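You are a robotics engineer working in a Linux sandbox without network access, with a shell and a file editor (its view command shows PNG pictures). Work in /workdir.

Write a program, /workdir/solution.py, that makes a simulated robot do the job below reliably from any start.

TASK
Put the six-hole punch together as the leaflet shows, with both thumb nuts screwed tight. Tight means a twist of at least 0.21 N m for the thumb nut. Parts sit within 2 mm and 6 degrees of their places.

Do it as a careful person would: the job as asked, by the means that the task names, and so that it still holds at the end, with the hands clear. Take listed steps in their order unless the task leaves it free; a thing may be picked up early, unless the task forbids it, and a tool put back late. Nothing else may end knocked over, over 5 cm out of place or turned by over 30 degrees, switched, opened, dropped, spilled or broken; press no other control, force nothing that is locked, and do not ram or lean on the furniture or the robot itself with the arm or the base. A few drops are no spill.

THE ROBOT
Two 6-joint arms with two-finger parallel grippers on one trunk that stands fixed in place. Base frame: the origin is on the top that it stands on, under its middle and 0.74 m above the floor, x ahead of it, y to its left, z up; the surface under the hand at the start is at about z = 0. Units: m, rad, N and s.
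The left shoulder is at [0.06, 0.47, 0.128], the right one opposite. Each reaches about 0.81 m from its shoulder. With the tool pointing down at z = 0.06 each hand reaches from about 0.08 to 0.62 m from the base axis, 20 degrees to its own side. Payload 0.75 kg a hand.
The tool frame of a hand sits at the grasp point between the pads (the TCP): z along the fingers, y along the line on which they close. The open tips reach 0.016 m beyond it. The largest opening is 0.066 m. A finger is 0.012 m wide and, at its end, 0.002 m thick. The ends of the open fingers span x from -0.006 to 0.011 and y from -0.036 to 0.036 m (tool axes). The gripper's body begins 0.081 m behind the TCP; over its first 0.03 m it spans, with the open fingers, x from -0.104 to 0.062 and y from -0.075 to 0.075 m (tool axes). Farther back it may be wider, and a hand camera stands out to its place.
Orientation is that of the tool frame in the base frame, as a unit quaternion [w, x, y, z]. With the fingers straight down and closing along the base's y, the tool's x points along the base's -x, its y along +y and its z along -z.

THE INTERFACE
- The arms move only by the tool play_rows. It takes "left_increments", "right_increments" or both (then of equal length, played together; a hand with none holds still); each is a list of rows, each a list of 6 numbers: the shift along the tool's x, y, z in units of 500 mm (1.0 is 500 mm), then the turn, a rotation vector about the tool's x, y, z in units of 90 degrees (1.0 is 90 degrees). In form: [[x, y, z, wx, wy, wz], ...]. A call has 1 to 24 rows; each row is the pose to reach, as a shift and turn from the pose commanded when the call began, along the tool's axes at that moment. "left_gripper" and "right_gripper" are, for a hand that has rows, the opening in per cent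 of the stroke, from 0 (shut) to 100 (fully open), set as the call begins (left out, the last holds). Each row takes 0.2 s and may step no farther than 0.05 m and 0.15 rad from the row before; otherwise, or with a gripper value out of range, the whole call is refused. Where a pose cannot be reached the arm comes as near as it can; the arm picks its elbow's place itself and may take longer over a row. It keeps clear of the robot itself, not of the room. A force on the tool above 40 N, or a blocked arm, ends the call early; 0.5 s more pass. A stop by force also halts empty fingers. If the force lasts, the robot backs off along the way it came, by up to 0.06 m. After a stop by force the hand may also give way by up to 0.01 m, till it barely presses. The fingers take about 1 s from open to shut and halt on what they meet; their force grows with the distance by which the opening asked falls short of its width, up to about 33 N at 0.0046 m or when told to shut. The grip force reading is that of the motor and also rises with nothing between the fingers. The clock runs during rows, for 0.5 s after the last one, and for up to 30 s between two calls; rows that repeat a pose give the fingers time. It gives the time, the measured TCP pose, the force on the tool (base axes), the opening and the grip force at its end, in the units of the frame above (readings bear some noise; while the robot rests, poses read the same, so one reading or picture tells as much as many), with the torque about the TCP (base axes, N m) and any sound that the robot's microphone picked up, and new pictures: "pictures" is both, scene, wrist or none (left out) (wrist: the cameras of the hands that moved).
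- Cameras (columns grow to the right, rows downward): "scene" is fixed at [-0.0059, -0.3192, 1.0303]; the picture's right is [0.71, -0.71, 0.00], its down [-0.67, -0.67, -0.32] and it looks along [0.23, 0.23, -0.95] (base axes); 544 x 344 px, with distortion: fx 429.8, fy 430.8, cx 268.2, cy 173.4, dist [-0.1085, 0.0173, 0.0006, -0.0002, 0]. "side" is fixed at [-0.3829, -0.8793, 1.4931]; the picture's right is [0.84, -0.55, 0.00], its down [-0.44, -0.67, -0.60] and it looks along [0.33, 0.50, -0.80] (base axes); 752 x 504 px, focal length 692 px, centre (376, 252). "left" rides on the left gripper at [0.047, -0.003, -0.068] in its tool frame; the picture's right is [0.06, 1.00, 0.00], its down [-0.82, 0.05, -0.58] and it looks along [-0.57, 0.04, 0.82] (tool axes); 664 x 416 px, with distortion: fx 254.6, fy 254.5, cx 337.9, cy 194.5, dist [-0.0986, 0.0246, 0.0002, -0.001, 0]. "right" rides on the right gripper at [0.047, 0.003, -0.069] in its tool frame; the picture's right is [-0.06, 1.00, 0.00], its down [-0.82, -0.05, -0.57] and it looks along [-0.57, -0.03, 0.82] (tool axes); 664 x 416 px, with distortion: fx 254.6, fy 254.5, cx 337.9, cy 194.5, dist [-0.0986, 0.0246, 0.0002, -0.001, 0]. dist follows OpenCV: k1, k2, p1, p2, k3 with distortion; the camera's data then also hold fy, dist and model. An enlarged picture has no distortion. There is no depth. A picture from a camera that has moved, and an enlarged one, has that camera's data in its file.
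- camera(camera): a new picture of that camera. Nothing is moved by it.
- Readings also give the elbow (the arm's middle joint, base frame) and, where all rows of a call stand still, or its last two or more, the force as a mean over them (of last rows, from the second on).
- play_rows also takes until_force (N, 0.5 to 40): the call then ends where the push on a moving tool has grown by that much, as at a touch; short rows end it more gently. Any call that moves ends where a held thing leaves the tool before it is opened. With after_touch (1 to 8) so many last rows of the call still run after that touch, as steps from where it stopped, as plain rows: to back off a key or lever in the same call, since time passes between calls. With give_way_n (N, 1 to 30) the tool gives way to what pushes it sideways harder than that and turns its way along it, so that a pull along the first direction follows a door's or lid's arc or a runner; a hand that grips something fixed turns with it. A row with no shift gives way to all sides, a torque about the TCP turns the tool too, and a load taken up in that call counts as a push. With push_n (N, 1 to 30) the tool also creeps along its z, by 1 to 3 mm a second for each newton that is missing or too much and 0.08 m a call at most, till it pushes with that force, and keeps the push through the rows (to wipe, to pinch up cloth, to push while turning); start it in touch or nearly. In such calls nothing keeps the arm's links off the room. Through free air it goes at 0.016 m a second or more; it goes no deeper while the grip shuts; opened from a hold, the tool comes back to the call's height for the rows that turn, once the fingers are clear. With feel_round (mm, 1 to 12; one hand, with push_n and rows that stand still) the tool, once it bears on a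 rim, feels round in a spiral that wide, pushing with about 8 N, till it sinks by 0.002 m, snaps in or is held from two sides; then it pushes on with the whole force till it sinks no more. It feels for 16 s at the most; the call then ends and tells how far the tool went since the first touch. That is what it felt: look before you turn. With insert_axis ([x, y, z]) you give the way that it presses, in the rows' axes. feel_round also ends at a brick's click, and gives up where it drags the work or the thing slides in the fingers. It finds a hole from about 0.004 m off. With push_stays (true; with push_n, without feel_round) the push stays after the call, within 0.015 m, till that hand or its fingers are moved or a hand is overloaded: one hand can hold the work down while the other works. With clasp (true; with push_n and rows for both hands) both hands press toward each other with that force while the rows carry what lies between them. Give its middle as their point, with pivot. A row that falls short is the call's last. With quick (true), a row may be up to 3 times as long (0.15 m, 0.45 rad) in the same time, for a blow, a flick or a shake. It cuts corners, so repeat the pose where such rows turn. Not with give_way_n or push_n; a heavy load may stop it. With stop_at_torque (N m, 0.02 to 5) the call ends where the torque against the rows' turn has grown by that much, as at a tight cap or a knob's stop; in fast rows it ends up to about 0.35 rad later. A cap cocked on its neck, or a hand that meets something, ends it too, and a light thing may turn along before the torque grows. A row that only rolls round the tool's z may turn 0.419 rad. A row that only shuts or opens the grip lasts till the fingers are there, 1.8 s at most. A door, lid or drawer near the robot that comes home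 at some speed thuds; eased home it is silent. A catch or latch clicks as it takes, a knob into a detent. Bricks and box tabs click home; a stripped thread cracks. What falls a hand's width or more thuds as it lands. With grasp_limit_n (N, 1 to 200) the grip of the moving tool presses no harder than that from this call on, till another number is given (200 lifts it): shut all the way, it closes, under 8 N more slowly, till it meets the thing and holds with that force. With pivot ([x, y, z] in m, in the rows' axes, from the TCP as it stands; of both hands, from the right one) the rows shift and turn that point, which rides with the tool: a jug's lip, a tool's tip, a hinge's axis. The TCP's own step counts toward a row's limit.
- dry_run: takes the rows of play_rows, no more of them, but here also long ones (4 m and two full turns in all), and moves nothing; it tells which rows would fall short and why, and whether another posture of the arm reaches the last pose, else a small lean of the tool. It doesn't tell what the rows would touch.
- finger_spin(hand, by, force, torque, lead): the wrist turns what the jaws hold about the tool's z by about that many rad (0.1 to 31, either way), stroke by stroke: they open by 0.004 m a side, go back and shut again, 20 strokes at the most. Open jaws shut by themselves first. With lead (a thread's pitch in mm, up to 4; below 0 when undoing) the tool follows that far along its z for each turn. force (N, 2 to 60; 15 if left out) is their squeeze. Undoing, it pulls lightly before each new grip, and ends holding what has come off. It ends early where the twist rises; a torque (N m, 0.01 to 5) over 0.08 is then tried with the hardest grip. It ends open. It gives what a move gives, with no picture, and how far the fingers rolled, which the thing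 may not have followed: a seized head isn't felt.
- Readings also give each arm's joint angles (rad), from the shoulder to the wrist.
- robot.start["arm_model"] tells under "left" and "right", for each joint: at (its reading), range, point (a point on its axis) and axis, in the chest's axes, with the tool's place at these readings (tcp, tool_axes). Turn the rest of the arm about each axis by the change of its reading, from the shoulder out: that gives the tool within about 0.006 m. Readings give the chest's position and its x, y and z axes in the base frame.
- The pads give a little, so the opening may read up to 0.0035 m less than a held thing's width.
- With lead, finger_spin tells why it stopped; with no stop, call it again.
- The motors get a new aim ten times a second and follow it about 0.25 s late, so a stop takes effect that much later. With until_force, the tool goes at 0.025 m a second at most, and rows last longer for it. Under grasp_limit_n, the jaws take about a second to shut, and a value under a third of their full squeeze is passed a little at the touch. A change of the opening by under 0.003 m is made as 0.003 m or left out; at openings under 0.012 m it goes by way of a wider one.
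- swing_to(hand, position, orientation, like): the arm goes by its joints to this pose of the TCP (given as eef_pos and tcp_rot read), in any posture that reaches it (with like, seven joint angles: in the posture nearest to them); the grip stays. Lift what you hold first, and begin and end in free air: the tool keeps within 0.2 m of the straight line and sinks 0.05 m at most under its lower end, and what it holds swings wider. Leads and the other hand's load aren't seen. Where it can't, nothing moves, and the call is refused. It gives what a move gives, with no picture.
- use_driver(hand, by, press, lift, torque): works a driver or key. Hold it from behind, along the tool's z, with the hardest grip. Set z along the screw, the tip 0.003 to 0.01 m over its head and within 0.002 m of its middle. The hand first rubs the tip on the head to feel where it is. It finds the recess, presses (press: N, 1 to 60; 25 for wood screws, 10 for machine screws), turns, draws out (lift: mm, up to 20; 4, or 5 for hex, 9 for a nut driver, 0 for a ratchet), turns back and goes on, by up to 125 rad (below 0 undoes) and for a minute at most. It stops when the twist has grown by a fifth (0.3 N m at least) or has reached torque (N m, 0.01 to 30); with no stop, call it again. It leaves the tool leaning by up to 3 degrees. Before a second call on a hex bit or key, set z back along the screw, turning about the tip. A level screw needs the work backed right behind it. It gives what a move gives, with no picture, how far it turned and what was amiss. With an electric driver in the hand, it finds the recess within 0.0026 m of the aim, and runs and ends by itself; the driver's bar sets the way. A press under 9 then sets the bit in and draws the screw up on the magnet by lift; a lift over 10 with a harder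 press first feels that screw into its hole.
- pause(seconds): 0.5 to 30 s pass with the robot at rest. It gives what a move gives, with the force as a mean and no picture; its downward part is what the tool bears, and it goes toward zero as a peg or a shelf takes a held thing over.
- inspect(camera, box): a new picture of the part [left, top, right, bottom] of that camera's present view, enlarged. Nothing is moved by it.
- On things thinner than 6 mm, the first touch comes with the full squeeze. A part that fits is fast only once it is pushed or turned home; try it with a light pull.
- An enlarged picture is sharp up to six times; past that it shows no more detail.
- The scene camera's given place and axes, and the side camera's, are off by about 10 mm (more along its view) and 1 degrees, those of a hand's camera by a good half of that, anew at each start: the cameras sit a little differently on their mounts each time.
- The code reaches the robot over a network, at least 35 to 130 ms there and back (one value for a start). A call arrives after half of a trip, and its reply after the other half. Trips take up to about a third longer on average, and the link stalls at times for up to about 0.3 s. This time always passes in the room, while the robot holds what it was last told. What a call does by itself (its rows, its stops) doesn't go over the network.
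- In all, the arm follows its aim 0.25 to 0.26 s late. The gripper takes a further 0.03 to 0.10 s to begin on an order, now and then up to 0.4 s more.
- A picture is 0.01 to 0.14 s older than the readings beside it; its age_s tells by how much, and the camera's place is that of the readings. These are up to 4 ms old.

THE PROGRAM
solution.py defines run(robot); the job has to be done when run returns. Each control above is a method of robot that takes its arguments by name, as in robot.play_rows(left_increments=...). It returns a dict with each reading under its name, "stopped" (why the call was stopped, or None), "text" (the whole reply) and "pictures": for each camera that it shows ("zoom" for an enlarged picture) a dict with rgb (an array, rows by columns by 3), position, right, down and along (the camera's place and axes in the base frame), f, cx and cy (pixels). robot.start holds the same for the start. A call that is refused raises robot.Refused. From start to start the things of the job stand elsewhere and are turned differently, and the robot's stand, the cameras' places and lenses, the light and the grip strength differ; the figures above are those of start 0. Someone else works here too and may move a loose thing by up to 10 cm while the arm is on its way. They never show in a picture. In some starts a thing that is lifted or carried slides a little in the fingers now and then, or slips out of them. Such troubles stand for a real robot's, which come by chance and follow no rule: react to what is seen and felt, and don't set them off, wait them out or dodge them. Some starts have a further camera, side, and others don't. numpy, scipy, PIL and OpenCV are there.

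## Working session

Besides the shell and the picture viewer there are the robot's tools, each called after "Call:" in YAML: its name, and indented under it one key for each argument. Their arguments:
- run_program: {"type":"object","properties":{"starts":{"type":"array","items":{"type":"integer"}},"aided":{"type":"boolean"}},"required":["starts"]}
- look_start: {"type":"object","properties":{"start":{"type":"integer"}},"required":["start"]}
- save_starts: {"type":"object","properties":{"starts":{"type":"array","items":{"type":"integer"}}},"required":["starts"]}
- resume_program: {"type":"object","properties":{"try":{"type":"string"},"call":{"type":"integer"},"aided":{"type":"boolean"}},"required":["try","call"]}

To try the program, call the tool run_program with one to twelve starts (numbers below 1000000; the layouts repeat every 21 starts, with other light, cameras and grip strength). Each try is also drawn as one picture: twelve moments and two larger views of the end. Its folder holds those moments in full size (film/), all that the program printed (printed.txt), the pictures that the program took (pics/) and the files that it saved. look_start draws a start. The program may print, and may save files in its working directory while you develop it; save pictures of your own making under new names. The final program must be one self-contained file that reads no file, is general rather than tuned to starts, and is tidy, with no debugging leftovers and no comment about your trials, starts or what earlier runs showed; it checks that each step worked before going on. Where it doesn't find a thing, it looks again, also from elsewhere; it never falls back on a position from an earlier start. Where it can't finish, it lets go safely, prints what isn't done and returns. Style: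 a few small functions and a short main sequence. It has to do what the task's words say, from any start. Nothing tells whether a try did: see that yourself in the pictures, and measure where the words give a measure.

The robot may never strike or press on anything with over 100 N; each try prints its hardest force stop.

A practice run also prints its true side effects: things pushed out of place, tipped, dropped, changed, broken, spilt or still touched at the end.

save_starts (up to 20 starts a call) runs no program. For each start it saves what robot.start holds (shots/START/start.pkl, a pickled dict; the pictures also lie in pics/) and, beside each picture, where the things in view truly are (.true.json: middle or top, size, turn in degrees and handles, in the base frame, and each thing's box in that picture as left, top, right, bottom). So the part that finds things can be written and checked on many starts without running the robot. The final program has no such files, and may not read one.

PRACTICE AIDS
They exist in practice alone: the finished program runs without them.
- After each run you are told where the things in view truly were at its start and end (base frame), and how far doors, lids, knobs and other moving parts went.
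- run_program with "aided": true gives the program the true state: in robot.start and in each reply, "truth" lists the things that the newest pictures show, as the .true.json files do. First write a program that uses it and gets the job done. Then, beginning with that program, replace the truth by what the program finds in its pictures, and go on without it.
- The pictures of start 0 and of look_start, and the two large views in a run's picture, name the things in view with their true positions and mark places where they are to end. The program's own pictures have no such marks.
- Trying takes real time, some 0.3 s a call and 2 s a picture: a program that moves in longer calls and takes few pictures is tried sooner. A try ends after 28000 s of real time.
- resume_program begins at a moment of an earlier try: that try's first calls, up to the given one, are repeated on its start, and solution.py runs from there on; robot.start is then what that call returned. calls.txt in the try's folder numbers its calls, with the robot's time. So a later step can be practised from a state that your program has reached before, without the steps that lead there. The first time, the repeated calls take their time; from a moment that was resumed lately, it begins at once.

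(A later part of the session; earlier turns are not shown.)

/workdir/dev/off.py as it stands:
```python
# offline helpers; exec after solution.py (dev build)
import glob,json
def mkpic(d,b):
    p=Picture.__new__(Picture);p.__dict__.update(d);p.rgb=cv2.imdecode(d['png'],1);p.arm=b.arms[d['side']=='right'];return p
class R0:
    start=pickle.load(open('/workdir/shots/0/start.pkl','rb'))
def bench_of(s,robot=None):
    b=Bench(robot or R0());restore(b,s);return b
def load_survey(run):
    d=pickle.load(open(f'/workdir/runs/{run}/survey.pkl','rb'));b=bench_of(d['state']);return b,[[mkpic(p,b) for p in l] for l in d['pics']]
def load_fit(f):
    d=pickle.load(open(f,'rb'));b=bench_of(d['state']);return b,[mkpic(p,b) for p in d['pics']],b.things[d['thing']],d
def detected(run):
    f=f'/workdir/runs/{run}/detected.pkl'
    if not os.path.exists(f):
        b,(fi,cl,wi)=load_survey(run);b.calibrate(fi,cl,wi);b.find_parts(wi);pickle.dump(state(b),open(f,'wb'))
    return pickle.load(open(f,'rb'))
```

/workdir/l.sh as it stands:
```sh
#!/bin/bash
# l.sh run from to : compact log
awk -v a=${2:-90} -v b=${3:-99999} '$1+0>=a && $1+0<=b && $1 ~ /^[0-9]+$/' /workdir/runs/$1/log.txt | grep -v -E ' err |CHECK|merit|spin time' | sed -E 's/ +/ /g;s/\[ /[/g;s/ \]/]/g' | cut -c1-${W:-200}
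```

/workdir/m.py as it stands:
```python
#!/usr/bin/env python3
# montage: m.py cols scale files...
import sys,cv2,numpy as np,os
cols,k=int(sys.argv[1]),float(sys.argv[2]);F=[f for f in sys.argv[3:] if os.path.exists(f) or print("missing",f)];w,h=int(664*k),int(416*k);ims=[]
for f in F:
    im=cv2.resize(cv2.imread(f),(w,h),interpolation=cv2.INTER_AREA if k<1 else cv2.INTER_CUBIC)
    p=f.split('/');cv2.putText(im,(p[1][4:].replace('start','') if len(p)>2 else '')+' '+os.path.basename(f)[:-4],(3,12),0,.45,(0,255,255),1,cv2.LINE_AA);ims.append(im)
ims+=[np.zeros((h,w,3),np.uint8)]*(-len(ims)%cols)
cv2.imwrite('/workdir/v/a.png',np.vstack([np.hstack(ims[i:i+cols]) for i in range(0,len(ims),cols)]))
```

Call:
run_program:
  starts: [24,25,29,31,32,33,36,40,30,22,56,38]

```text
start 24: the program ran to its end; ended at 1635 s after 846 calls; force stops 0; side effects: none; picture: runs/015_start24/film.png
truly, at the start (base frame, m): punch foot middle [0.128, -0.015, 0.029], turned -95.0 degrees; die plate middle [0.228, 0.021, 0.015], turned -87.0 degrees; guide bar middle [0.286, 0.024, 0.042], turned -87.0 degrees; press bar middle [0.341, 0.026, 0.03], turned -87.0 degrees; punch spring middle [0.443, 0.073, 0.01], turned -12.0 degrees; punch spring middle [0.158, 0.303, 0.02], turned -12.0 degrees; punch spring middle [0.364, 0.208, 0.01], turned -101.0 degrees; punch spring middle [0.275, 0.254, 0.01], turned -28.0 degrees; spacer collar middle [-0.025, 0.33, 0.004], turned 152.0 degrees; punch pin middle [-0.008, -0.205, 0.02], turned 147.0 degrees; punch pin middle [0.26, -0.442, 0.02], turned -139.0 degrees; punch pin middle [0.257, -0.387, 0.02], turned -149.0 degrees; punch pin middle [-0.037, -0.307, 0.02], turned 23.0 degrees; punch pin middle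 [0.344, -0.291, 0.02], turned 145.0 degrees; spacer collar middle [0.019, -0.293, 0.004], turned -157.0 degrees; thumb nut middle [0.305, 0.417, 0.007], turned 66.0 degrees
truly, at the end (base frame, m): punch foot middle [0.128, -0.015, 0.029], turned -95.0 degrees; die plate middle [0.127, -0.015, 0.019], turned -95.0 degrees; guide bar middle [0.127, -0.014, 0.06], turned -95.0 degrees; press bar middle [0.127, -0.015, 0.088], turned -95.0 degrees; punch spring middle [0.126, -0.039, 0.051], turned -29.0 degrees; punch spring middle [0.121, -0.077, 0.051], turned 149.0 degrees; punch spring middle [0.13, 0.03, 0.051], turned -160.0 degrees; punch spring middle [0.129, 0.012, 0.051], turned -72.0 degrees; spacer collar middle [0.138, 0.11, 0.026], turned -168.0 degrees; punch pin middle [0.125, -0.04, 0.051], turned 143.0 degrees; punch pin middle [0.124, -0.059, 0.039], turned -20.0 degrees; punch pin middle [0.122, -0.078, 0.051], turned -49.0 degrees; punch pin middle [0.131, 0.03, 0.051], turned -91.0 degrees; punch pin middle [0.129, 0.012, 0.051], turned 48.0 degrees; punch pin middle [0.132, 0.049, 0.051], turned 124.0 degrees; spacer collar middle [0.117, -0.141, 0.026], turned -176.0 degrees
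Setback: the left hand is blocked
The punch is put together.

start 25: the program ran to its end; ended at 1573 s after 783 calls; force stops 0; side effects: none; picture: runs/015_start25/film.png
truly, at the start (base frame, m): punch foot middle [0.135, 0.064, 0.029], turned 82.0 degrees; die plate middle [0.282, 0.059, 0.015], turned -84.0 degrees; guide bar middle [0.34, 0.066, 0.042], turned -84.0 degrees; press bar middle [0.431, 0.17, 0.018], turned -71.0 degrees; punch spring middle [0.004, 0.217, 0.01], turned 139.0 degrees; punch spring middle [0.352, 0.301, 0.01], turned 62.0 degrees; punch spring middle [0.222, 0.183, 0.01], turned 80.0 degrees; punch spring middle [0.218, 0.371, 0.02], turned -119.0 degrees; punch spring middle [0.272, 0.467, 0.01], turned -124.0 degrees; punch spring middle [0.007, 0.151, 0.01], turned -121.0 degrees; spacer collar middle [0.224, 0.435, 0.004], turned 85.0 degrees; punch pin middle [0.411, -0.119, 0.02], turned 13.0 degrees; punch pin middle [0.276, -0.119, 0.02], turned -50.0 degrees; punch pin middle [0.256, -0.344, 0.02], turned 146.0 degrees; punch pin middle [0.406, -0.083, 0.02], turned 162.0 degrees; punch pin middle [0.112, -0.179, 0.02], turned -9.0 degrees
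truly, at the end (base frame, m): punch foot middle [0.135, 0.064, 0.029], turned 82.0 degrees; die plate middle [0.135, 0.064, 0.019], turned -98.0 degrees; guide bar middle [0.135, 0.064, 0.06], turned -98.0 degrees; press bar middle [0.134, 0.065, 0.088], turned -98.0 degrees; punch spring middle [0.138, 0.09, 0.051], turned 151.0 degrees; punch spring middle [0.141, 0.109, 0.051], turned 14.0 degrees; punch spring middle [0.128, 0.021, 0.051], turned 43.0 degrees; punch spring middle [0.125, 0.002, 0.051], turned 153.0 degrees; punch spring middle [0.143, 0.128, 0.051], turned 170.0 degrees; punch spring middle [0.131, 0.04, 0.051], turned -116.0 degrees; spacer collar middle [0.153, 0.189, 0.026], turned 46.0 degrees; punch pin middle [0.138, 0.09, 0.051], turned -69.0 degrees; punch pin middle [0.14, 0.109, 0.051], turned -19.0 degrees; punch pin middle [0.126, 0.001, 0.051], turned -177.0 degrees; punch pin middle [0.128, 0.021, 0.051], turned 169.0 degrees; punch pin middle [0.143, 0.128, 0.051], turned 116.0 degrees
Setback: the pin is not where it was
The punch is put together.

start 29: the program ran to its end; ended at 1818 s after 932 calls; force stops 0; side effects: none; picture: runs/015_start29/film.png
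truly, at the start (base frame, m): punch foot middle [0.2, -0.05, 0.029], turned -90.0 degrees; die plate middle [0.288, -0.05, 0.015], turned -90.0 degrees; guide bar middle [0.346, -0.05, 0.042], turned -90.0 degrees; press bar middle [0.404, -0.096, 0.028], turned 89.0 degrees; punch spring middle [0.129, 0.338, 0.01], turned 77.0 degrees; punch spring middle [0.177, 0.183, 0.016], turned -160.0 degrees; punch spring middle [0.334, 0.166, 0.01], turned 82.0 degrees; punch spring middle [0.517, -0.012, 0.01], turned -54.0 degrees; punch spring middle [0.274, 0.121, 0.01], turned 174.0 degrees; punch spring middle [0.382, 0.175, 0.01], turned -150.0 degrees; spacer collar middle [0.057, 0.089, 0.004], turned -78.0 degrees; punch pin middle [0.219, -0.434, 0.02], turned 25.0 degrees; punch pin middle [0.062, -0.12, 0.02], turned 174.0 degrees; punch pin middle [0.331, -0.301, 0.02], turned -45.0 degrees; punch pin middle [0.405, -0.31, 0.02], turned 78.0 degrees; punch pin middle [0.034, -0.182, 0.02], turned -171.0 degrees
truly, at the end (base frame, m): punch foot middle [0.2, -0.05, 0.029], turned -90.0 degrees; die plate middle [0.2, -0.05, 0.019], turned -90.0 degrees; guide bar middle [0.2, -0.05, 0.06], turned -90.0 degrees; press bar middle [0.404, -0.096, 0.028], turned 89.0 degrees; punch spring middle [0.2, -0.024, 0.051], turned 63.0 degrees; punch spring middle [0.2, -0.094, 0.051], turned 9.0 degrees; punch spring middle [0.2, 0.014, 0.051], turned 51.0 degrees; punch spring middle [0.2, -0.076, 0.052], turned -85.0 degrees; punch spring middle [0.2, -0.005, 0.051], turned 147.0 degrees; punch spring middle [0.2, -0.113, 0.051], turned -47.0 degrees; punch pin middle [0.219, -0.434, 0.02], turned 25.0 degrees; punch pin middle [0.062, -0.12, 0.02], turned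 174.0 degrees; punch pin middle [0.331, -0.301, 0.02], turned -45.0 degrees; punch pin middle [0.405, -0.31, 0.02], turned 78.0 degrees; punch pin middle [0.034, -0.182, 0.02], turned -171.0 degrees; spacer collar middle [0.2, -0.176, 0.026], turned -40.0 degrees
Setback: the spring has not stayed in its place
Setback: no spring is to be seen
Setback: no spring is to be seen
Setback: the spring is not where it was
Setback: no spring is to be seen
Setback: the spring is not where it was
Setback: no spring is to be seen
Not done: spring, pin, press bar

start 31: the program ran to its end; ended at 1439 s after 721 calls; force stops 0; side effects: none; picture: runs/015_start31/film.png
truly, at the start (base frame, m): punch foot middle [0.205, 0.068, 0.029], turned -89.0 degrees; die plate middle [0.287, 0.064, 0.015], turned -90.0 degrees; guide bar middle [0.345, 0.064, 0.042], turned -90.0 degrees; press bar middle [0.4, 0.064, 0.03], turned -90.0 degrees; punch spring middle [0.069, 0.26, 0.01], turned -131.0 degrees; punch spring middle [0.404, 0.29, 0.01], turned 128.0 degrees; punch spring middle [0.392, 0.215, 0.01], turned -175.0 degrees; punch spring middle [0.068, 0.303, 0.01], turned -12.0 degrees; punch spring middle [0.517, 0.075, 0.01], turned -22.0 degrees; punch spring middle [0.323, 0.355, 0.01], turned -117.0 degrees; spacer collar middle [0.463, 0.133, 0.004], turned -1.0 degrees; punch pin middle [0.305, -0.309, 0.02], turned 71.0 degrees; punch pin middle [0.361, -0.222, 0.02], turned 5.0 degrees; punch pin middle [0.095, -0.237, 0.02], turned 103.0 degrees; punch pin middle [0.321, -0.105, 0.02], turned -114.0 degrees; punch pin middle [0.166, -0.231, 0.026], turned 6.0 degrees
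truly, at the end (base frame, m): punch foot middle [0.205, 0.068, 0.029], turned -89.0 degrees; die plate middle [0.205, 0.069, 0.019], turned -89.0 degrees; guide bar middle [0.205, 0.069, 0.06], turned -89.0 degrees; press bar middle [0.205, 0.07, 0.088], turned -89.0 degrees; punch spring middle [0.206, 0.005, 0.051], turned 141.0 degrees; punch spring middle [0.204, 0.114, 0.051], turned -15.0 degrees; punch pin middle [0.206, 0.025, 0.051], turned 114.0 degrees; punch pin middle [0.206, 0.006, 0.051], turned 37.0 degrees; punch pin middle [0.205, 0.044, 0.051], turned 104.0 degrees; punch pin middle [0.205, 0.114, 0.051], turned -114.0 degrees; punch pin middle [0.204, 0.094, 0.051], turned -162.0 degrees; spacer collar middle [0.207, -0.057, 0.026], turned 122.0 degrees; thumb nut middle [0.203, 0.194, 0.051], turned -91.0 degrees; thumb nut middle [0.207, -0.057, 0.051], turned -165.0 degrees; spring block middle [0.22, 0.31, 0.009], turned -90.0 degrees; pin block middle [0.22, -0.21, 0.011], turned -90.0 degrees
The punch is put together.

start 32: the program ran to its end; ended at 2256 s after 1213 calls; force stops 0; side effects: none; picture: runs/015_start32/film.png
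truly, at the start (base frame, m): punch foot middle [0.15, 0.0, 0.029], turned -90.0 degrees; die plate middle [0.238, 0.0, 0.015], turned -90.0 degrees; guide bar middle [0.296, 0.0, 0.042], turned -90.0 degrees; press bar middle [0.351, 0.0, 0.03], turned -90.0 degrees; punch spring middle [0.309, 0.183, 0.01], turned -56.0 degrees; punch spring middle [0.115, 0.189, 0.006], turned 170.0 degrees; punch spring middle [0.162, 0.392, 0.01], turned 128.0 degrees; punch spring middle [-0.08, 0.343, 0.01], turned -67.0 degrees; punch spring middle [0.045, 0.096, 0.01], turned -106.0 degrees; punch spring middle [0.001, 0.11, 0.01], turned -64.0 degrees; spacer collar middle [0.401, 0.143, 0.004], turned -114.0 degrees; punch pin middle [0.058, -0.126, 0.02], turned -172.0 degrees; punch pin middle [0.081, -0.161, 0.02], turned -13.0 degrees; punch pin middle [0.279, -0.173, 0.02], turned -2.0 degrees; punch pin middle [0.338, -0.121, 0.02], turned -48.0 degrees; punch pin middle [0.029, -0.299, 0.02], turned 113.0 degrees
truly, at the end (base frame, m): punch foot middle [0.15, 0.0, 0.029], turned -90.0 degrees; die plate middle [0.15, 0.0, 0.019], turned -90.0 degrees; guide bar middle [0.15, 0.0, 0.06], turned 90.0 degrees; press bar middle [0.15, 0.0, 0.088], turned 90.0 degrees; punch spring middle [0.151, -0.044, 0.051], turned -105.0 degrees; punch spring middle [0.151, -0.025, 0.051], turned 141.0 degrees; punch spring middle [0.151, 0.045, 0.051], turned 69.0 degrees; punch spring middle [0.151, 0.026, 0.051], turned -112.0 degrees; punch spring middle [0.151, -0.063, 0.051], turned -37.0 degrees; spacer collar middle [0.15, 0.126, 0.026], turned -159.0 degrees; punch pin middle [0.151, -0.044, 0.051], turned 68.0 degrees; punch pin middle [0.151, -0.025, 0.051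], turned -129.0 degrees; punch pin middle [0.15, -0.063, 0.051], turned -30.0 degrees; punch pin middle [0.151, 0.045, 0.051], turned -108.0 degrees; punch pin middle [0.151, 0.026, 0.051], turned 99.0 degrees; punch pin middle [0.15, 0.064, 0.051], turned -166.0 degrees
Setback: the foot does not show clearly
Setback: the foot does not show clearly
Setback: the foot does not show clearly
Setback: the foot does not show clearly
Setback: the pin has not stayed in its place
The punch is put together.

start 33: the program ran to its end; ended at 2228 s after 1067 calls; force stops 0; side effects: none; picture: runs/015_start33/film.png
truly, at the start (base frame, m): punch foot middle [0.2, 0.05, 0.029], turned -90.0 degrees; die plate middle [0.289, 0.057, 0.015], turned -89.0 degrees; guide bar middle [0.347, 0.058, 0.042], turned -89.0 degrees; press bar middle [0.402, 0.059, 0.03], turned -89.0 degrees; punch spring middle [0.017, 0.191, 0.01], turned 147.0 degrees; punch spring middle [0.366, 0.25, 0.01], turned -49.0 degrees; punch spring middle [0.105, 0.233, 0.01], turned -123.0 degrees; punch spring middle [0.066, 0.197, 0.01], turned -44.0 degrees; punch spring middle [0.067, 0.306, 0.01], turned -98.0 degrees; punch spring middle [0.119, 0.09, 0.01], turned 74.0 degrees; spacer collar middle [0.416, 0.254, 0.004], turned 73.0 degrees; punch pin middle [0.292, -0.179, 0.02], turned 101.0 degrees; punch pin middle [0.115, -0.158, 0.026], turned 126.0 degrees; punch pin middle [0.26, -0.349, 0.02], turned 23.0 degrees; punch pin middle [0.143, -0.276, 0.02], turned -118.0 degrees; punch pin middle [0.337, -0.275, 0.02], turned 141.0 degrees
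truly, at the end (base frame, m): punch foot middle [0.2, 0.05, 0.029], turned -90.0 degrees; die plate middle [0.2, 0.051, 0.019], turned -90.0 degrees; guide bar middle [0.2, 0.05, 0.06], turned 90.0 degrees; press bar middle [0.201, 0.049, 0.088], turned -90.0 degrees; punch spring middle [0.201, -0.013, 0.051], turned 157.0 degrees; punch spring middle [0.2, 0.025, 0.051], turned -143.0 degrees; punch spring middle [0.2, 0.114, 0.051], turned -89.0 degrees; punch spring middle [0.2, 0.076, 0.051], turned -43.0 degrees; punch spring middle [0.2, 0.095, 0.051], turned -100.0 degrees; punch spring middle [0.2, 0.006, 0.051], turned 23.0 degrees; spacer collar middle [0.201, -0.076, 0.026], turned 29.0 degrees; punch pin middle [0.2, 0.095, 0.051], turned 111.0 degrees; punch pin middle [0.2, 0.006, 0.051], turned 67.0 degrees; punch pin middle [0.2, 0.076, 0.051], turned -102.0 degrees; punch pin middle [0.201, 0.025, 0.051], turned 131.0 degrees; punch pin middle [0.2, 0.114, 0.051], turned -57.0 degrees
Setback: the left arm was stopped in row 6 (left hand): the held thing left the tool; the commanded
Setback: the pin does not go in
Setback: the pin is not where it was
The punch is put together.

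start 36: the program ran to its end; ended at 1556 s after 783 calls; force stops 0; side effects: none; picture: runs/015_start36/film.png
truly, at the start (base frame, m): punch foot middle [0.204, -0.04, 0.029], turned -90.0 degrees; die plate middle [0.288, -0.05, 0.015], turned -90.0 degrees; guide bar middle [0.346, -0.05, 0.042], turned -90.0 degrees; press bar middle [0.461, 0.039, 0.018], turned -104.0 degrees; punch spring middle [0.267, 0.303, 0.01], turned -53.0 degrees; punch spring middle [0.174, 0.297, 0.006], turned 4.0 degrees; punch spring middle [0.244, 0.219, 0.02], turned 54.0 degrees; punch spring middle [0.206, 0.326, 0.01], turned 126.0 degrees; punch spring middle [0.093, -0.01, 0.01], turned 44.0 degrees; punch spring middle [0.334, 0.232, 0.01], turned -47.0 degrees; spacer collar middle [-0.036, 0.27, 0.004], turned -127.0 degrees; punch pin middle [0.235, -0.466, 0.02], turned -117.0 degrees; punch pin middle [0.337, -0.292, 0.02], turned 101.0 degrees; punch pin middle [0.399, -0.281, 0.02], turned 77.0 degrees; punch pin middle [0.388, -0.213, 0.02], turned -60.0 degrees; punch pin middle [0.092, -0.303, 0.02], turned -170.0 degrees
truly, at the end (base frame, m): punch foot middle [0.204, -0.04, 0.029], turned -90.0 degrees; die plate middle [0.204, -0.039, 0.019], turned -90.0 degrees; guide bar middle [0.204, -0.04, 0.06], turned -90.0 degrees; press bar middle [0.461, 0.039, 0.018], turned -104.0 degrees; punch spring middle [0.267, 0.303, 0.01], turned -53.0 degrees; punch spring middle [0.174, 0.297, 0.006], turned 4.0 degrees; punch spring middle [0.244, 0.219, 0.02], turned 54.0 degrees; punch spring middle [0.206, 0.326, 0.01], turned 126.0 degrees; punch spring middle [0.093, -0.01, 0.01], turned 44.0 degrees; punch spring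 middle [0.334, 0.232, 0.01], turned -47.0 degrees; spacer collar middle [0.205, 0.086, 0.026], turned -83.0 degrees; punch pin middle [0.235, -0.466, 0.02], turned -117.0 degrees; punch pin middle [0.337, -0.292, 0.02], turned 101.0 degrees; punch pin middle [0.399, -0.281, 0.02], turned 77.0 degrees; punch pin middle [0.388, -0.213, 0.02], turned -60.0 degrees; punch pin middle [0.092, -0.303, 0.02], turned -170.0 degrees
Setback: no hand can take the spring where it is
Setback: no hand can take the spring where it is
Setback: no hand can take the spring where it is
Setback: no hand can take the spring where it is
Setback: no hand can take the spring where it is
Setback: no hand can take the spring where it is
Setback: no hand can take the spring where it is
Not done: spring, pin, press bar

start 40: the program ran to its end; ended at 1657 s after 798 calls; force stops 0; side effects: punch nut1 on the floor; picture: runs/015_start40/film.png
truly, at the start (base frame, m): punch foot middle [0.209, -0.054, 0.029], turned -91.0 degrees; die plate middle [0.288, -0.05, 0.015], turned -90.0 degrees; guide bar middle [0.346, -0.05, 0.042], turned -90.0 degrees; press bar middle [0.401, -0.05, 0.03], turned -90.0 degrees; punch spring middle [0.137, 0.202, 0.016], turned 131.0 degrees; punch spring middle [0.295, 0.127, 0.006], turned -125.0 degrees; punch spring middle [0.111, 0.356, 0.01], turned 123.0 degrees; punch spring middle [0.413, 0.161, 0.01], turned 105.0 degrees; punch spring middle [0.122, -0.003, 0.01], turned -2.0 degrees; punch spring middle [0.204, 0.343, 0.01], turned 132.0 degrees; spacer collar middle [0.359, 0.186, 0.004], turned 167.0 degrees; punch pin middle [0.321, -0.333, 0.02], turned 57.0 degrees; punch pin middle [0.339, -0.218, 0.02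], turned 97.0 degrees; punch pin middle [0.022, -0.179, 0.02], turned -34.0 degrees; punch pin middle [0.31, -0.45, 0.02], turned 25.0 degrees; punch pin middle [0.259, -0.45, 0.02], turned 35.0 degrees
truly, at the end (base frame, m): punch foot middle [0.209, -0.054, 0.029], turned -91.0 degrees; die plate middle [0.209, -0.054, 0.019], turned -91.0 degrees; guide bar middle [0.209, -0.054, 0.06], turned -91.0 degrees; press bar middle [0.401, -0.05, 0.03], turned -90.0 degrees; punch spring middle [0.137, 0.202, 0.016], turned 131.0 degrees; punch spring middle [0.295, 0.127, 0.006], turned -125.0 degrees; punch spring middle [0.111, 0.356, 0.01], turned 123.0 degrees; punch spring middle [0.413, 0.161, 0.01], turned 105.0 degrees; punch spring middle [0.122, -0.003, 0.01], turned -2.0 degrees; punch spring middle [0.204, 0.343, 0.01], turned 132.0 degrees; spacer collar middle [0.21, 0.072, 0.026], turned 145.0 degrees; punch pin middle [0.321, -0.333, 0.02], turned 57.0 degrees; punch pin middle [0.339, -0.218, 0.02], turned 97.0 degrees; punch pin middle [0.022, -0.179, 0.02], turned -34.0 degrees; punch pin middle [0.31, -0.45, 0.02], turned 25.0 degrees; punch pin middle [0.259, -0.45, 0.02], turned 35.0 degrees
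Setback: the thumb nut is not where it was
Setback: the thumb nut is not in the fingers
Setback: a thumb nut is not on its stud
Setback: no thumb nut is to be seen
Setback: no thumb nut is to be seen
Setback: no thumb nut is to be seen
Setback: no thumb nut is to be seen
Not done: thumb nut, spring, pin, press bar

start 30: the program ran to its end; ended at 1462 s after 736 calls; force stops 0; side effects: none; picture: runs/015_start30/film.png
truly, at the start (base frame, m): punch foot middle [0.199, -0.039, 0.029], turned -92.0 degrees; die plate middle [0.29, -0.043, 0.015], turned -90.0 degrees; guide bar middle [0.106, -0.027, 0.03], turned 87.0 degrees; press bar middle [0.403, -0.042, 0.03], turned -90.0 degrees; punch spring middle [0.331, 0.094, 0.01], turned 29.0 degrees; punch spring middle [0.399, 0.217, 0.01], turned 117.0 degrees; punch spring middle [0.294, 0.18, 0.01], turned -160.0 degrees; punch spring middle [0.431, 0.083, 0.01], turned 76.0 degrees; punch spring middle [0.334, -0.066, 0.01], turned -59.0 degrees; punch spring middle [0.352, 0.339, 0.01], turned -136.0 degrees; spacer collar middle [0.349, 0.233, 0.004], turned -16.0 degrees; punch pin middle [0.048, -0.204, 0.02], turned 87.0 degrees; punch pin middle [0.355, -0.241, 0.02], turned -140.0 degrees; punch pin middle [0.118, -0.32, 0.02], turned -87.0 degrees; punch pin middle [0.354, -0.294, 0.02], turned -3.0 degrees; punch pin middle [0.083, -0.327, 0.02], turned -170.0 degrees
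truly, at the end (base frame, m): punch foot middle [0.199, -0.039, 0.029], turned -92.0 degrees; die plate middle [0.199, -0.039, 0.019], turned -92.0 degrees; guide bar middle [0.199, -0.039, 0.06], turned 88.0 degrees; press bar middle [0.2, -0.039, 0.088], turned -92.0 degrees; punch spring middle [0.201, 0.005, 0.051], turned -3.0 degrees; punch spring middle [0.2, -0.014, 0.051], turned 62.0 degrees; punch spring middle [0.202, 0.024, 0.051], turned -179.0 degrees; punch spring middle [0.199, -0.064, 0.051], turned 20.0 degrees; punch spring middle [0.197, -0.102, 0.051], turned -84.0 degrees; punch spring middle [0.197, -0.083, 0.051], turned 155.0 degrees; punch pin middle [0.199, -0.065, 0.051], turned 71.0 degrees; punch pin middle [0.201, 0.005, 0.051], turned -114.0 degrees; punch pin middle [0.202, 0.024, 0.051], turned -81.0 degrees; punch pin middle [0.2, -0.014, 0.051], turned 41.0 degrees; punch pin middle [0.197, -0.102, 0.051], turned -171.0 degrees; punch pin middle [0.198, -0.083, 0.051], turned 73.0 degrees
The punch is put together.

start 22: the program ran to its end; ended at 2270 s after 1120 calls; force stops 0; side effects: none; picture: runs/015_start22/film.png
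truly, at the start (base frame, m): punch foot middle [0.16, 0.04, 0.029], turned 91.0 degrees; die plate middle [0.288, 0.05, 0.015], turned -90.0 degrees; guide bar middle [0.346, 0.05, 0.042], turned -90.0 degrees; press bar middle [0.401, 0.05, 0.03], turned -90.0 degrees; punch spring middle [0.033, 0.307, 0.01], turned -137.0 degrees; punch spring middle [0.35, 0.233, 0.01], turned -78.0 degrees; punch spring middle [0.46, 0.211, 0.01], turned -126.0 degrees; punch spring middle [0.527, 0.027, 0.01], turned 144.0 degrees; punch spring middle [0.056, 0.15, 0.01], turned 40.0 degrees; spacer collar middle [0.484, 0.289, 0.004], turned -133.0 degrees; punch pin middle [-0.014, -0.253, 0.02], turned -152.0 degrees; punch pin middle [0.389, -0.087, 0.02], turned -175.0 degrees; punch pin middle [0.387, -0.125, 0.02], turned 49.0 degrees; punch pin middle [0.039, -0.064, 0.02], turned -59.0 degrees; punch pin middle [0.326, -0.122, 0.02], turned 61.0 degrees; punch pin middle [0.366, -0.16, 0.02], turned -69.0 degrees
truly, at the end (base frame, m): punch foot middle [0.16, 0.039, 0.029], turned 92.0 degrees; die plate middle [0.16, 0.039, 0.019], turned -88.0 degrees; guide bar middle [0.16, 0.039, 0.06], turned 92.0 degrees; press bar middle [0.159, 0.039, 0.088], turned -88.0 degrees; punch spring middle [0.161, -0.023, 0.051], turned 113.0 degrees; punch spring middle [0.197, 0.035, 0.022], turned -25.0 degrees; punch spring middle [0.158, 0.102, 0.051], turned -66.0 degrees; punch spring middle [0.159, 0.065, 0.051], turned 158.0 degrees; punch spring middle [0.159, 0.084, 0.051], turned -123.0 degrees; punch pin middle [0.161, -0.024, 0.051], turned 149.0 degrees; punch pin middle [0.158, 0.084, 0.051], turned -100.0 degrees; punch pin middle [0.159, 0.065, 0.051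], turned -10.0 degrees; punch pin middle [0.197, 0.034, 0.021], turned 156.0 degrees; punch pin middle [0.16, 0.014, 0.051], turned -97.0 degrees; spacer collar middle [0.163, -0.087, 0.026], turned 113.0 degrees; thumb nut middle [0.157, 0.165, 0.051], turned 146.0 degrees
Setback: the spring has not stayed in its place
Setback: the spring does not go in
Setback: the pin has not stayed in its place
The punch is put together.

start 56: the program ran to its end; ended at 1458 s after 724 calls; force stops 0; side effects: none; picture: runs/015_start56/film.png
truly, at the start (base frame, m): punch foot middle [0.206, -0.017, 0.029], turned -90.0 degrees; die plate middle [0.288, 0.0, 0.015], turned -90.0 degrees; guide bar middle [0.346, 0.0, 0.042], turned -90.0 degrees; press bar middle [0.401, 0.0, 0.03], turned -90.0 degrees; punch spring middle [0.344, 0.192, 0.01], turned 119.0 degrees; punch spring middle [0.395, 0.207, 0.01], turned -26.0 degrees; punch spring middle [0.201, 0.367, 0.01], turned 128.0 degrees; punch spring middle [0.018, 0.164, 0.01], turned -92.0 degrees; punch spring middle [0.105, 0.044, 0.01], turned 75.0 degrees; punch spring middle [0.035, 0.234, 0.01], turned -146.0 degrees; spacer collar middle [0.472, 0.097, 0.004], turned -48.0 degrees; punch pin middle [0.326, -0.167, 0.02], turned -92.0 degrees; punch pin middle [0.303, -0.221, 0.02], turned -106.0 degrees; punch pin middle [0.061, -0.068, 0.02], turned 93.0 degrees; punch pin middle [0.407, -0.172, 0.02], turned -23.0 degrees; punch pin middle [0.332, -0.298, 0.02], turned 151.0 degrees
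truly, at the end (base frame, m): punch foot middle [0.206, -0.017, 0.029], turned -90.0 degrees; die plate middle [0.206, -0.017, 0.019], turned -90.0 degrees; guide bar middle [0.206, -0.017, 0.06], turned 90.0 degrees; press bar middle [0.206, -0.016, 0.088], turned 90.0 degrees; punch spring middle [0.205, 0.047, 0.051], turned 83.0 degrees; punch spring middle [0.206, -0.081, 0.051], turned -66.0 degrees; punch spring middle [0.206, 0.009, 0.051], turned 66.0 degrees; punch spring middle [0.206, -0.061, 0.051], turned -69.0 degrees; punch spring middle [0.206, -0.042, 0.051], turned 69.0 degrees; punch spring middle [0.205, 0.028, 0.051], turned -145.0 degrees; punch pin middle [0.205, 0.028, 0.051], turned -61.0 degrees; punch pin middle [0.205, 0.047, 0.051], turned -75.0 degrees; punch pin middle [0.206, 0.009, 0.051], turned -177.0 degrees; punch pin middle [0.206, -0.061, 0.051], turned -23.0 degrees; punch pin middle [0.206, -0.042, 0.051], turned -163.0 degrees; punch pin middle [0.206, -0.081, 0.051], turned -112.0 degrees
The punch is put together.

start 38: the program ran to its end; ended at 1351 s after 688 calls; force stops 0; side effects: none; picture: runs/015_start38/film.png
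truly, at the start (base frame, m): punch foot middle [0.198, -0.04, 0.029], turned -88.0 degrees; die plate middle [0.288, -0.05, 0.015], turned -90.0 degrees; guide bar middle [0.346, -0.05, 0.042], turned -90.0 degrees; press bar middle [0.401, -0.05, 0.03], turned -90.0 degrees; punch spring middle [0.315, 0.134, 0.01], turned 154.0 degrees; punch spring middle [0.36, 0.125, 0.01], turned 143.0 degrees; punch spring middle [0.33, 0.28, 0.01], turned 120.0 degrees; spacer collar middle [0.459, 0.022, 0.004], turned -30.0 degrees; punch pin middle [0.263, -0.411, 0.02], turned 160.0 degrees; punch pin middle [0.372, -0.263, 0.02], turned 104.0 degrees; punch pin middle [0.345, -0.447, 0.02], turned -173.0 degrees; punch pin middle [0.066, -0.301, 0.02], turned 160.0 degrees; punch pin middle [0.316, -0.237, 0.02], turned -109.0 degrees; punch pin middle [0.03, -0.273, 0.02], turned 123.0 degrees; spacer collar middle [0.069, -0.115, 0.004], turned -107.0 degrees; thumb nut middle [0.363, -0.396, 0.007], turned 172.0 degrees
truly, at the end (base frame, m): punch foot middle [0.198, -0.04, 0.029], turned -88.0 degrees; die plate middle [0.198, -0.04, 0.019], turned -89.0 degrees; guide bar middle [0.198, -0.041, 0.06], turned -89.0 degrees; press bar middle [0.198, -0.04, 0.088], turned -89.0 degrees; punch spring middle [0.197, 0.004, 0.051], turned 125.0 degrees; punch spring middle [0.199, -0.085, 0.051], turned 115.0 degrees; punch spring middle [0.197, -0.015, 0.051], turned -162.0 degrees; punch spring middle [0.198, -0.066, 0.051], turned -2.0 degrees; spacer collar middle [0.195, 0.085, 0.026], turned -180.0 degrees; punch pin middle [0.197, 0.004, 0.051], turned -138.0 degrees; punch pin middle [0.196, 0.023, 0.051], turned 150.0 degrees; punch pin middle [0.199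, -0.085, 0.051], turned -112.0 degrees; punch pin middle [0.2, -0.104, 0.051], turned 131.0 degrees; punch pin middle [0.197, -0.015, 0.051], turned -76.0 degrees; punch pin middle [0.198, -0.066, 0.051], turned 93.0 degrees; spacer collar middle [0.201, -0.166, 0.026], turned -70.0 degrees
The punch is put together.
```

```bash
cd /workdir; grep -n -E "PLAN (spring|pin)|SETBACK|^ *[0-9]+ +spring \[" runs/015_start24/log.txt | cut -d: -f2- | sed -E 's/ +/ /g' | cut -c1-170
```

```text
 103 spring [ 13 118 1]79 [366 207 -3]74 [276 253 -1]71 [159 304 8]69 [444 71 -1]65 [112 220 12]L46
 423 PLAN spring left pick [ 13.3 117.9 0.6 120. ] pitch 10 to [133. 48. 41. -65.] open 25 0 9s 6
 452 PLAN spring left pick [366. 207.4 -2.8 -30. ] pitch 0 to [131. 30. 41. -95.] open 25 0 1s 1
 472 PLAN spring left pick [275.9 253.2 -0.9 -45. ] pitch 0 to [129. 11. 41. -95.] open 25 0 2s 1
 494 PLAN spring left pick [ 159.4 303.5 7.7 -105. ] pitch 20 to [122. -78. 41. 55.] open 25 0 2s 1
 519 PLAN spring left pick [443.5 70.7 -1.4 90. ] pitch 10 to [123. -59. 41. 70.] open 25 0 1s 1
 547 PLAN spring left pick [132.1 219.9 11.8 179.9] pitch 45 to [315. 280. 0. -30.] open 25 0 1s 1
 555 SETBACK the left hand is blocked 
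 605 spring [133 48 41]F62 [132 29 41]F42 [130 10 41]F57 [122 -78 41]F55 [124 -59 41]F56 [124 -58 43]60
 607 PLAN spring right pick [124. -57.9 43.2 85.2] pitch 0 to [126. -40. 41. 85.] open 25 0 4s 1
 684 PLAN pin right pick [ 254.5 -388.4 -0.4 -15. ] pitch 10 to [122. -78. 31. 85.] open 26 0 3s 1
 704 PLAN pin right pick [ 257.4 -443.5 -0.1 -30. ] pitch 0 to [123. -59. 31. 85.] open 26 0 2s 1
 726 PLAN pin right pick [ -8.6 -204.1 1.1 105. ] pitch 10 to [124. -40. 31. 100.] open 26 0 2s 1
 749 PLAN pin right pick [ 342.3 -292. -0.3 105. ] pitch 0 to [132. 49. 31. 85.] open 26 0 1s 1
 774 PLAN pin right pick [ 102.3 -207.2 5.9 75. ] pitch 0 to [131. 31. 31. 85.] open 26 0 2s 1
 799 PLAN pin right pick [ -38.8 -305.3 1.4 75. ] pitch 0 to [129. 12. 31. 100.] open 26 0 2s 1
```

```bash
cd /workdir && grep -E "PLAN (spring|pin)|SETBACK|^ *[0-9]+ +(spring|pin) \[" runs/015_start22/log.txt | sed -E 's/ +/ /g' | cut -c1-170; echo; grep -E "PLAN (spring|pin)|SETBACK|^ *[0-9]+ +spring \[" runs/015_start29/log.txt | sed -E 's/ +/ /g' | cut -c1-170
```

```text
 92 spring [ 38 305 1]93 [ 60 148 2]86 [355 229 -1]80 [465 206 -1]67 [469 31 0]60 [530 21 0]60
 92 pin [ -12 -254 1]76 [ 42 -66 1]71 [ 368 -163 1]67 [ 389 -129 1]66 [ 328 -126 1]63 [391 -91 1]61
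 399 PLAN spring left pick [ 38.2 305.2 0.6 -90. ] pitch 20 to [163. 100. 41. -74.] open 25 0 8s 2
 510 SETBACK the spring has not stayed in its place 
 563 spring [ 60 148 0]79 [354 228 1]79 [532 20 0]68 [468 206 -2]65 [469 30 1]67
 563 pin [ 42 -66 1]75 [ -13 -254 1]67 [391 -91 1]65 [ 368 -163 0]65 [ 328 -126 1]64 [ 389 -129 1]62
 565 PLAN spring left pick [ 60.2 147.7 -0.3 45. ] pitch 20 to [163. 100. 41. -74.] open 25 0 3s 1
 672 SETBACK the spring does not go in 
 730 spring [356 229 -2]87 [ 56 144 1]86 [466 206 -2]62 [170 100 51]L61 [469 30 1]75 [531 21 0]49
 730 pin [ -13 -254 0]71 [ 42 -66 1]69 [ 369 -164 0]66 [ 328 -126 1]65 [ 389 -129 1]64 [391 -92 2]63
 732 PLAN spring left pick [169.8 100.3 50.7 -15.4] pitch 45 to [360. 355. 0. 0.] open 20 0 1s 1
 755 PLAN spring left pick [355.9 228.6 -1.9 -75. ] pitch 10 to [163. 100. 41. -59.] open 25 0 1s 1
 774 PLAN spring left pick [ 56.4 144.5 0.6 60. ] pitch 10 to [ 162. 81. 41. -104.] open 25 0 2s 1
 800 PLAN spring left pick [466.3 205.5 -1.7 -0. ] pitch 10 to [163. 62. 41. -89.] open 25 0 2s 1
 821 PLAN spring left pick [362.1 354.8 2.7 0. ] pitch -10 to [164. -26. 41. -89.] open 25 0 1s 1
 842 PLAN spring left pick [469.4 30.3 0.7 105. ] pitch 10 to [164. -7. 41. -89.] open 25 0 1s 1
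 865 PLAN spring left pick [531. 20.7 0.1 105. ] pitch 30 to [164. 11. 41. 61.] open 25 0 1s 1
 887 PLAN pin right pick [ -13.2 -253.9 -0.1 120. ] pitch 10 to [164. -26. 31. 61.] open 26 0 8s 2
 906 PLAN pin right pick [ 42.2 -65.7 1.1 -60. ] pitch 20 to [164. -7. 31. 91.] open 26 0 3s 1
 944 PLAN pin right pick [ 369.2 -163.7 0.2 105. ] pitch 0 to [165. 12. 31. 75.] open 26 0 1s 1
 962 PLAN pin right pick [ 327.6 -126. 1.2 45. ] pitch 20 to [162. 100. 31. -44.] open 26 0 2s 1
 988 SETBACK the pin has not stayed in its place 
1039 spring [162 100 41]F87 [163 81 41]F86 [163 62 41]F62 [165 -27 41]F61 [164 -8 41]F75 [164 11 41]F49
1039 pin [165 -27 31]F63 [164 -8 31]F47 [164 11 31]F64 [392 -92 1]67 [ 390 -129 1]65 [161 100 32]63
1041 PLAN pin right pick [391.5 -92. 1.4 30. ] pitch -10 to [163. 81. 31. 106.] open 26 0 2s 1
1064 PLAN pin right pick [ 389.8 -129.4 0.9 150. ] pitch 0 to [163. 63. 31. 91.] open 26 0 1s 1

 92 spring [334 168 0]91 [274 123 1]90 [127 338 0]90 [382 178 0]89 [176 184 6]77 [520 -8 1]62
 401 PLAN spring left pick [334. 168.4 0.1 -45. ] pitch 20 to [201. 15. 41. -74.] open 25 0 2s 1
 422 PLAN spring left pick [273.6 123. 1.3 -60. ] pitch 0 to [201. -4. 41. -89.] open 25 0 3s 1
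 446 PLAN spring left pick [127. 338.5 0.5 -60. ] pitch 10 to [202. -23. 41. -74.] open 25 0 1s 1
 472 PLAN spring left pick [381.9 177.9 0.1 -45. ] pitch 20 to [ 202. -112. 41. 61.] open 25 0 1s 1
 501 PLAN spring left pick [176. 184.1 6.3 -90. ] pitch 10 to [202. -93. 41. 76.] open 25 0 2s 1
 525 PLAN spring left pick [519.5 -7.6 1.1 105. ] pitch 30 to [202. -74. 41. 76.] open 25 0 1s 1
 556 SETBACK the spring has not stayed in its place 
 625 spring [201 15 41]F51 [201 -4 41]F36 [202 -23 41]F47 [ 203 -112 41]F50 [202 -93 41]F46
 626 SETBACK no spring is to be seen 
 677 spring [201 15 41]F51 [202 -4 41]F32 [202 -23 41]F47 [ 203 -112 41]F54 [202 -93 41]F51
 678 SETBACK no spring is to be seen 
 736 spring [201 15 41]F52 [202 -4 41]F47 [202 -23 41]F53 [ 203 -112 41]F53 [203 -93 41]F59 [200 -75 42]35
 738 PLAN spring right pick [199.8 -74.6 41.7 105. ] pitch 10 to [202. -74. 41. 106.] open 25 0 2s 1
 742 SETBACK the spring is not where it was 
 801 spring [201 14 41]F55 [202 -5 41]F57 [202 -24 41]F79 [ 203 -113 41]F74 [202 -94 41]F67
 802 SETBACK no spring is to be seen 
 862 spring [201 15 41]F52 [202 -4 41]F48 [202 -23 41]F70 [ 203 -112 41]F70 [202 -93 41]F60 [202 -86 54]L38
 864 PLAN spring right pick [200.9 -66.3 54.1 -88.5] pitch 45 to [ 105. -170. 0. -165.] open 25 0 1s 1
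 869 SETBACK the spring is not where it was 
 928 spring [201 15 41]F62 [202 -4 41]F51 [202 -23 41]F64 [ 203 -112 41]F71 [203 -93 41]F61
 929 SETBACK no spring is to be seen 
```

```bash
cd /workdir && W=120 ./l.sh 015_start22 399 512; ls runs/015_start22/fits/ | grep jpg | awk -F_ '$1>=399' | tr '\n' ' '
```

```text
 399 PLAN spring left pick [38.2 305.2 0.6 -90.] pitch 20 to [163. 100. 41. -74.] open 25 0 8s 2
 401 fit spring q 0.6839485 [0.1 0.21 -0.08 1.6 -1.51 0.]
 410 settle 7 [0.85 -0.96 -1.17] [-9. -9. -3.]
 411 grip 0 11.6 31.1
 415 fit spring q 0.7183727 [0.02 0.27 0.02 2.35 -19.42 -0.]
 415 fit guide bar q 0.9 [-0.73 -0.23 0.34 2.11 -1.29 5.21]
 424 settle 7 [0.77 -0.46 0.01] [-0. -7. -6.]
 427 fit spring q 0.7817602 [-0.11 0.01 -0.02 1.92 10.77 -0.]
 427 at [2. 1.9 13.3 -0.5 -1.2 15.3] [-1.0, -0.3, 4.1]
 430 fit spring q 0.77739125 [-0.07 0.08 -0. 3.43 7.75 0.]
 430 at [0.7 1.8 13.2 0. -0.5 9.5] [-0.5, 1.9, 0.3]
 434 fit spring q 0.7405816 [0.09 0.02 -0. 1.6 -10.86 0.]
 434 fit guide bar q 0.9 [-0.37 -0.16 0.67 2.72 -1.12 -0.41]
 443 settle 7 [0.44 -0.2 0.01] [5. -11. -4.]
 446 fit spring q 0.7758276 [-0.07 -0.01 -0.02 1.42 6.93 -0.]
 446 at [1.6 1.1 13. -0.4 -3.3 18.] [-0.4, 2.4, 0.1]
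 449 fit spring q 0.785431 [-0.1 0.03 -0. 2.68 9.71 -0.]
 449 at [1.2 2.5 12.6 0.1 -0.1 10.5] [0.1, -1.5, 0.7]
 453 fit spring q 0.72547054 [0.09 0.05 0.02 1.38 -9.66 0.]
 453 fit guide bar q 0.91 [0.47 0.13 0.76 2.12 -1.44 0.25]
 462 settle 7 [0.64 -0.18 0.] [3. -15. -5.]
 465 fit spring q 0.79468393 [-0.09 -0.05 -0. 0.17 8.17 0.]
 465 at [0.8 1.4 12.7 -0.4 -5.4 18.3] [-0.4, 2.1, -0.6]
 468 fit spring q 0.79205936 [-0.02 0.01 0.01 0.9 2.78 -0.]
 468 at [0.5 1.3 12.5 -0.2 2.4 7.] [0.0, -0.8, 8.3]
 472 fit spring q 0.73881406 [0.11 0.01 0.01 -0.24 -9.83 0.]
 472 fit guide bar q 0.9 [-0.22 -0.17 0.43 2.35 -1.07 0.48]
 480 settle 6 [0.23 -0.16 0.01] [8. -9. -7.]
 483 fit spring q 0.78987527 [-0.1 -0.03 0.02 0.47 9.85 0.]
 483 at [1.3 1.6 12.8 -0.4 -12.2 17.4] [-0.2, 1.4, 0.4]
 486 fit spring q 0.8042695 [-0.14 -0.02 0.01 0.15 11.11 0.]
 486 at [1.2 3.1 12.7 0.2 -3.6 5.9] [0.4, -0.4, 0.4]
 490 fit spring q 0.7581755 [0.11 0.06 0.01 -0.12 -10.53 0.]
 490 fit guide bar q 0.89 [-0.11 0.11 0.73 2.4 -1.53 1.04]
 499 settle 7 [0.31 0.24 0.01] [10. -3. -5.]
 502 fit spring q 0.81070125 [-0.1 -0.06 0. -0.23 9.91 -0.]
 502 at [0.9 1.9 12.6 -0.5 -14.7 14.1] [-0.3, 3.0, 0.1]
 505 fit spring q 0.8225291 [-0.15 0.01 0. 0.52 12.46 0.]
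 505 at [1.5 1.6 12.3 0. -5.4 5.3] [0.0, -1.0, 2.5]
 506 grip 18 17.5 0.1
 508 fit spring q 0.87018234 [0.67 2.44 0.92 349.09 -59.58 0.]
 509 grip 18 17.5 0.1
 510 SETBACK the spring has not stayed in its place 
0401_spring.jpg 0414_guide.jpg 0415_spring.jpg 0427_spring.jpg 0430_spring.jpg 0433_guide.jpg 0434_spring.jpg 0446_spring.jpg 0449_spring.jpg 0452_guide.jpg 0453_spring.jpg 0465_spring.jpg 0468_spring.jpg 0471_guide.jpg 0472_spring.jpg 0483_spring.jpg 0486_spring.jpg 0489_guide.jpg 0490_spring.jpg 0502_spring.jpg 0505_spring.jpg 0508_spring.jpg 0567_spring.jpg 0576_guide.jpg 0577_spring.jpg 0584_spring.jpg 0586_spring.jpg 0589_guide.jpg 0590_spring.jpg 0602_spring.jpg 0604_spring.jpg 0607_guide.jpg 0608_spring.jpg 0616_spring.jpg 0618_spring.jpg 0621_guide.jpg 0622_spring.jpg 0628_spring.jpg 0630_spring.jpg 0633_guide.jpg 0634_spring.jpg 0640_spring.jpg 0642_spring.jpg 0645_guide.jpg 0646_spring.jpg 0658_spring.jpg 0660_spring.jpg 0665_spring.jpg 0734_spring.jpg 0748_spring.jpg 0757_spring.jpg 0763_guide.jpg 0764_spring.jpg 0769_spring.jpg 0772_spring.jpg 0777_spring.jpg 0784_guide.jpg 0785_spring.jpg 0792_spring.jpg 0795_spring.jpg 0798_spring.jpg 0802_spring.jpg 0810_guide.jpg 0811_spring.jpg 0816_spring.jpg 0819_spring.jpg 0823_spring.jpg 0830_guide.jpg 0831_spring.jpg 0837_spring.jpg 0840_spring.jpg 0845_spring.jpg 0853_guide.jpg 0854_spring.jpg 0860_spring.jpg 0863_spring.jpg 0868_spring.jpg 0876_guide.jpg 0877_spring.jpg 0881_spring.jpg 0884_spring.jpg 0889_pin.jpg 0895_guide.jpg 0896_pin.jpg 0904_pin.jpg 0909_pin.jpg 0916_guide.jpg 0917_pin.jpg 0942_pin.jpg 0946_pin.jpg 0952_guide.jpg 0953_pin.jpg 0960_pin.jpg 0964_pin.jpg 0970_guide.jpg 0971_pin.jpg 0986_pin.jpg 1043_pin.jpg 1050_guide.jpg 1051_pin.jpg 1062_pin.jpg 1066_pin.jpg 1073_guide.jpg 1074_pin.jpg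 1085_pin.jpg 1090_press.jpg 1103_guide.jpg 1103_press.jpg 1114_press.jpg 1116_press.jpg 1119_press.jpg 
```

```bash
cd /workdir && cat dev/mv.py; python3 dev/mv.py 015_start22 416 430 | cut -c1-190; awk '$1>=416 && $1<=424' runs/015_start22/log.txt | grep err
```

```text
# mv.py run from to : commanded vs reached
exec(open('/workdir/solution.py').read());exec(open('/workdir/dev/off.py').read())
def moves(run):
    with open(f'/workdir/runs/{run}/moves.pkl','rb') as f:
        while 1:
            try: yield pickle.load(f)
            except EOFError: return
if __name__=='__main__':
  for c,side,q0,c0,path,q,op,t in moves(sys.argv[1]):
    if int(sys.argv[2])<=c<=int(sys.argv[3]):
        S=shift(60,470*(1 if side=='left' else -1),128);T=S@chain(q)[-1]
        print(c,side[0],len(path),'cmd',path[-1],'q-c',((q-path[-1]-slack(q)[0])*1000).round(),'tcp',T[:3,3].round(1),'cmdz %.1f'%(S@chain(path[-1])[-1])[2,3],op)
416 l 8 cmd [-1.3   0.4   1.49  0.03  1.62  0.04] q-c [ 1. 11. -2.  7. -4.  5.] tcp [169.7 101.   87.5] cmdz 101.1 11.6
417 l 9 cmd [-1.3   0.43  1.52  0.03  1.56  0.04] q-c [-2. -3.  6.  5. -8.  0.] tcp [167.7 101.4  70. ] cmdz 80.2 11.6
418 l 5 cmd [-1.3   0.42  1.52  0.03  1.55  0.04] q-c [ 0.  1.  0.  2. -5. -1.] tcp [168.6  99.9  69.6] cmdz 79.8 11.6
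419 l 5 cmd [-1.31  0.42  1.53  0.04  1.54  0.04] q-c [ 0. -0. -1.  2. -1. -1.] tcp [168.1 100.4  69.4] cmdz 78.8 11.6
420 l 5 cmd [-1.31  0.42  1.53  0.04  1.54  0.04] q-c [ 1. -0. -1.  1. -1. -0.] tcp [168.2 100.4  69.5] cmdz 78.9 11.6
421 l 5 cmd [-1.31  0.42  1.53  0.04  1.54  0.04] q-c [ 1. -0. -1.  1. -1. -0.] tcp [168.2 100.3  69.6] cmdz 78.9 11.6
422 l 5 cmd [-1.31  0.42  1.53  0.04  1.54  0.04] q-c [ 1. -0. -1.  1. -1. -0.] tcp [168.2 100.3  69.6] cmdz 79.0 11.6
423 l 5 cmd [-1.31  0.42  1.53  0.04  1.54  0.04] q-c [ 1. -0.  0.  1. -2.  0.] tcp [168.4 100.6  69.4] cmdz 79.0 11.6
424 l 5 cmd [-1.31  0.42  1.53  0.04  1.54  0.04] q-c [ 1.  0. -1.  1. -1.  1.] tcp [168.4 100.3  69.4] cmdz 78.9 11.6
425 l 11 cmd [-1.31  0.44  1.53  0.04  1.54  0.04] q-c [ -0. -10.   0.   6.  -6.  -1.] tcp [169.5 100.   66. ] cmdz 72.3 11.6
426 l 9 cmd [-1.31  0.44  1.53  0.04  1.54  0.04] q-c [-0. -8. -1.  1.  1. -0.] tcp [169.7  99.9  66. ] cmdz 72.3 11.6
428 l 9 cmd [-1.3   0.42  1.53  0.03  1.54  0.05] q-c [ 1.  1.  2.  4. -6.  2.] tcp [168.9 101.5  66.5] cmdz 77.2 11.6
429 l 24 cmd [-1.3   0.43  1.54  0.03  1.52  0.05] q-c [ 1. -7. -1.  6.  2. -2.] tcp [169.3 101.3  65.9] cmdz 72.2 11.6
 417     err [ 0.08 -2.5   0.   -0.35  0.11  0.08]
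 418     err [-2.8   2.44  0.    0.04  0.33  0.09]
 419     err [-1.39  0.93  0.   -0.06  0.34  0.11]
 420     err [-1.71  0.87  0.   -0.07  0.36  0.11]
 421     err [-1.7   1.1   0.   -0.07  0.37  0.11]
 422     err [-1.7   1.1   0.   -0.07  0.37  0.11]
 423     err [-2.3   0.47  0.   -0.04  0.38  0.11]
```

```bash
cd /workdir && ./m.py 3 0.8 runs/015_start22/fits/{0414_guide,0415_spring,0427_spring,0483_spring,0508_spring,0769_spring}.jpg; W=120 ./l.sh 015_start22 755 773
```

```text
 755 PLAN spring left pick [355.9 228.6 -1.9 -75.] pitch 10 to [163. 100. 41. -59.] open 25 0 1s 1
 757 fit spring q 0.8880566 [0.24 -1.28 0. -0.49 -0.01 0.]
 759 settle 0 [-0. -0.02 -0.08] [0. -2. -2.]
 760 grip 0 11.6 31.1
 764 fit spring q 0.82927865 [0.35 0.17 0.05 1.44 -11.83 -0.]
 764 fit guide bar q 0.92 [-0.45 -0.5 0.07 0.62 0.46 -0.6]
 767 settle 1 [-0.3 0.04 -0.02] [11. 6. 1.]
 769 fit spring q 0.8411073 [0.03 0.16 -0.03 2.65 4.61 0.]
 769 at [-0.6 0. 10.3 0. -22.3 4.9] [0.6, -1.6, -0.2]
 770 grip 18 17.5 0.0
 772 fit spring q 0.8081285 [-0.82 0.11 -0.32 27.27 10.36 -0.]
```

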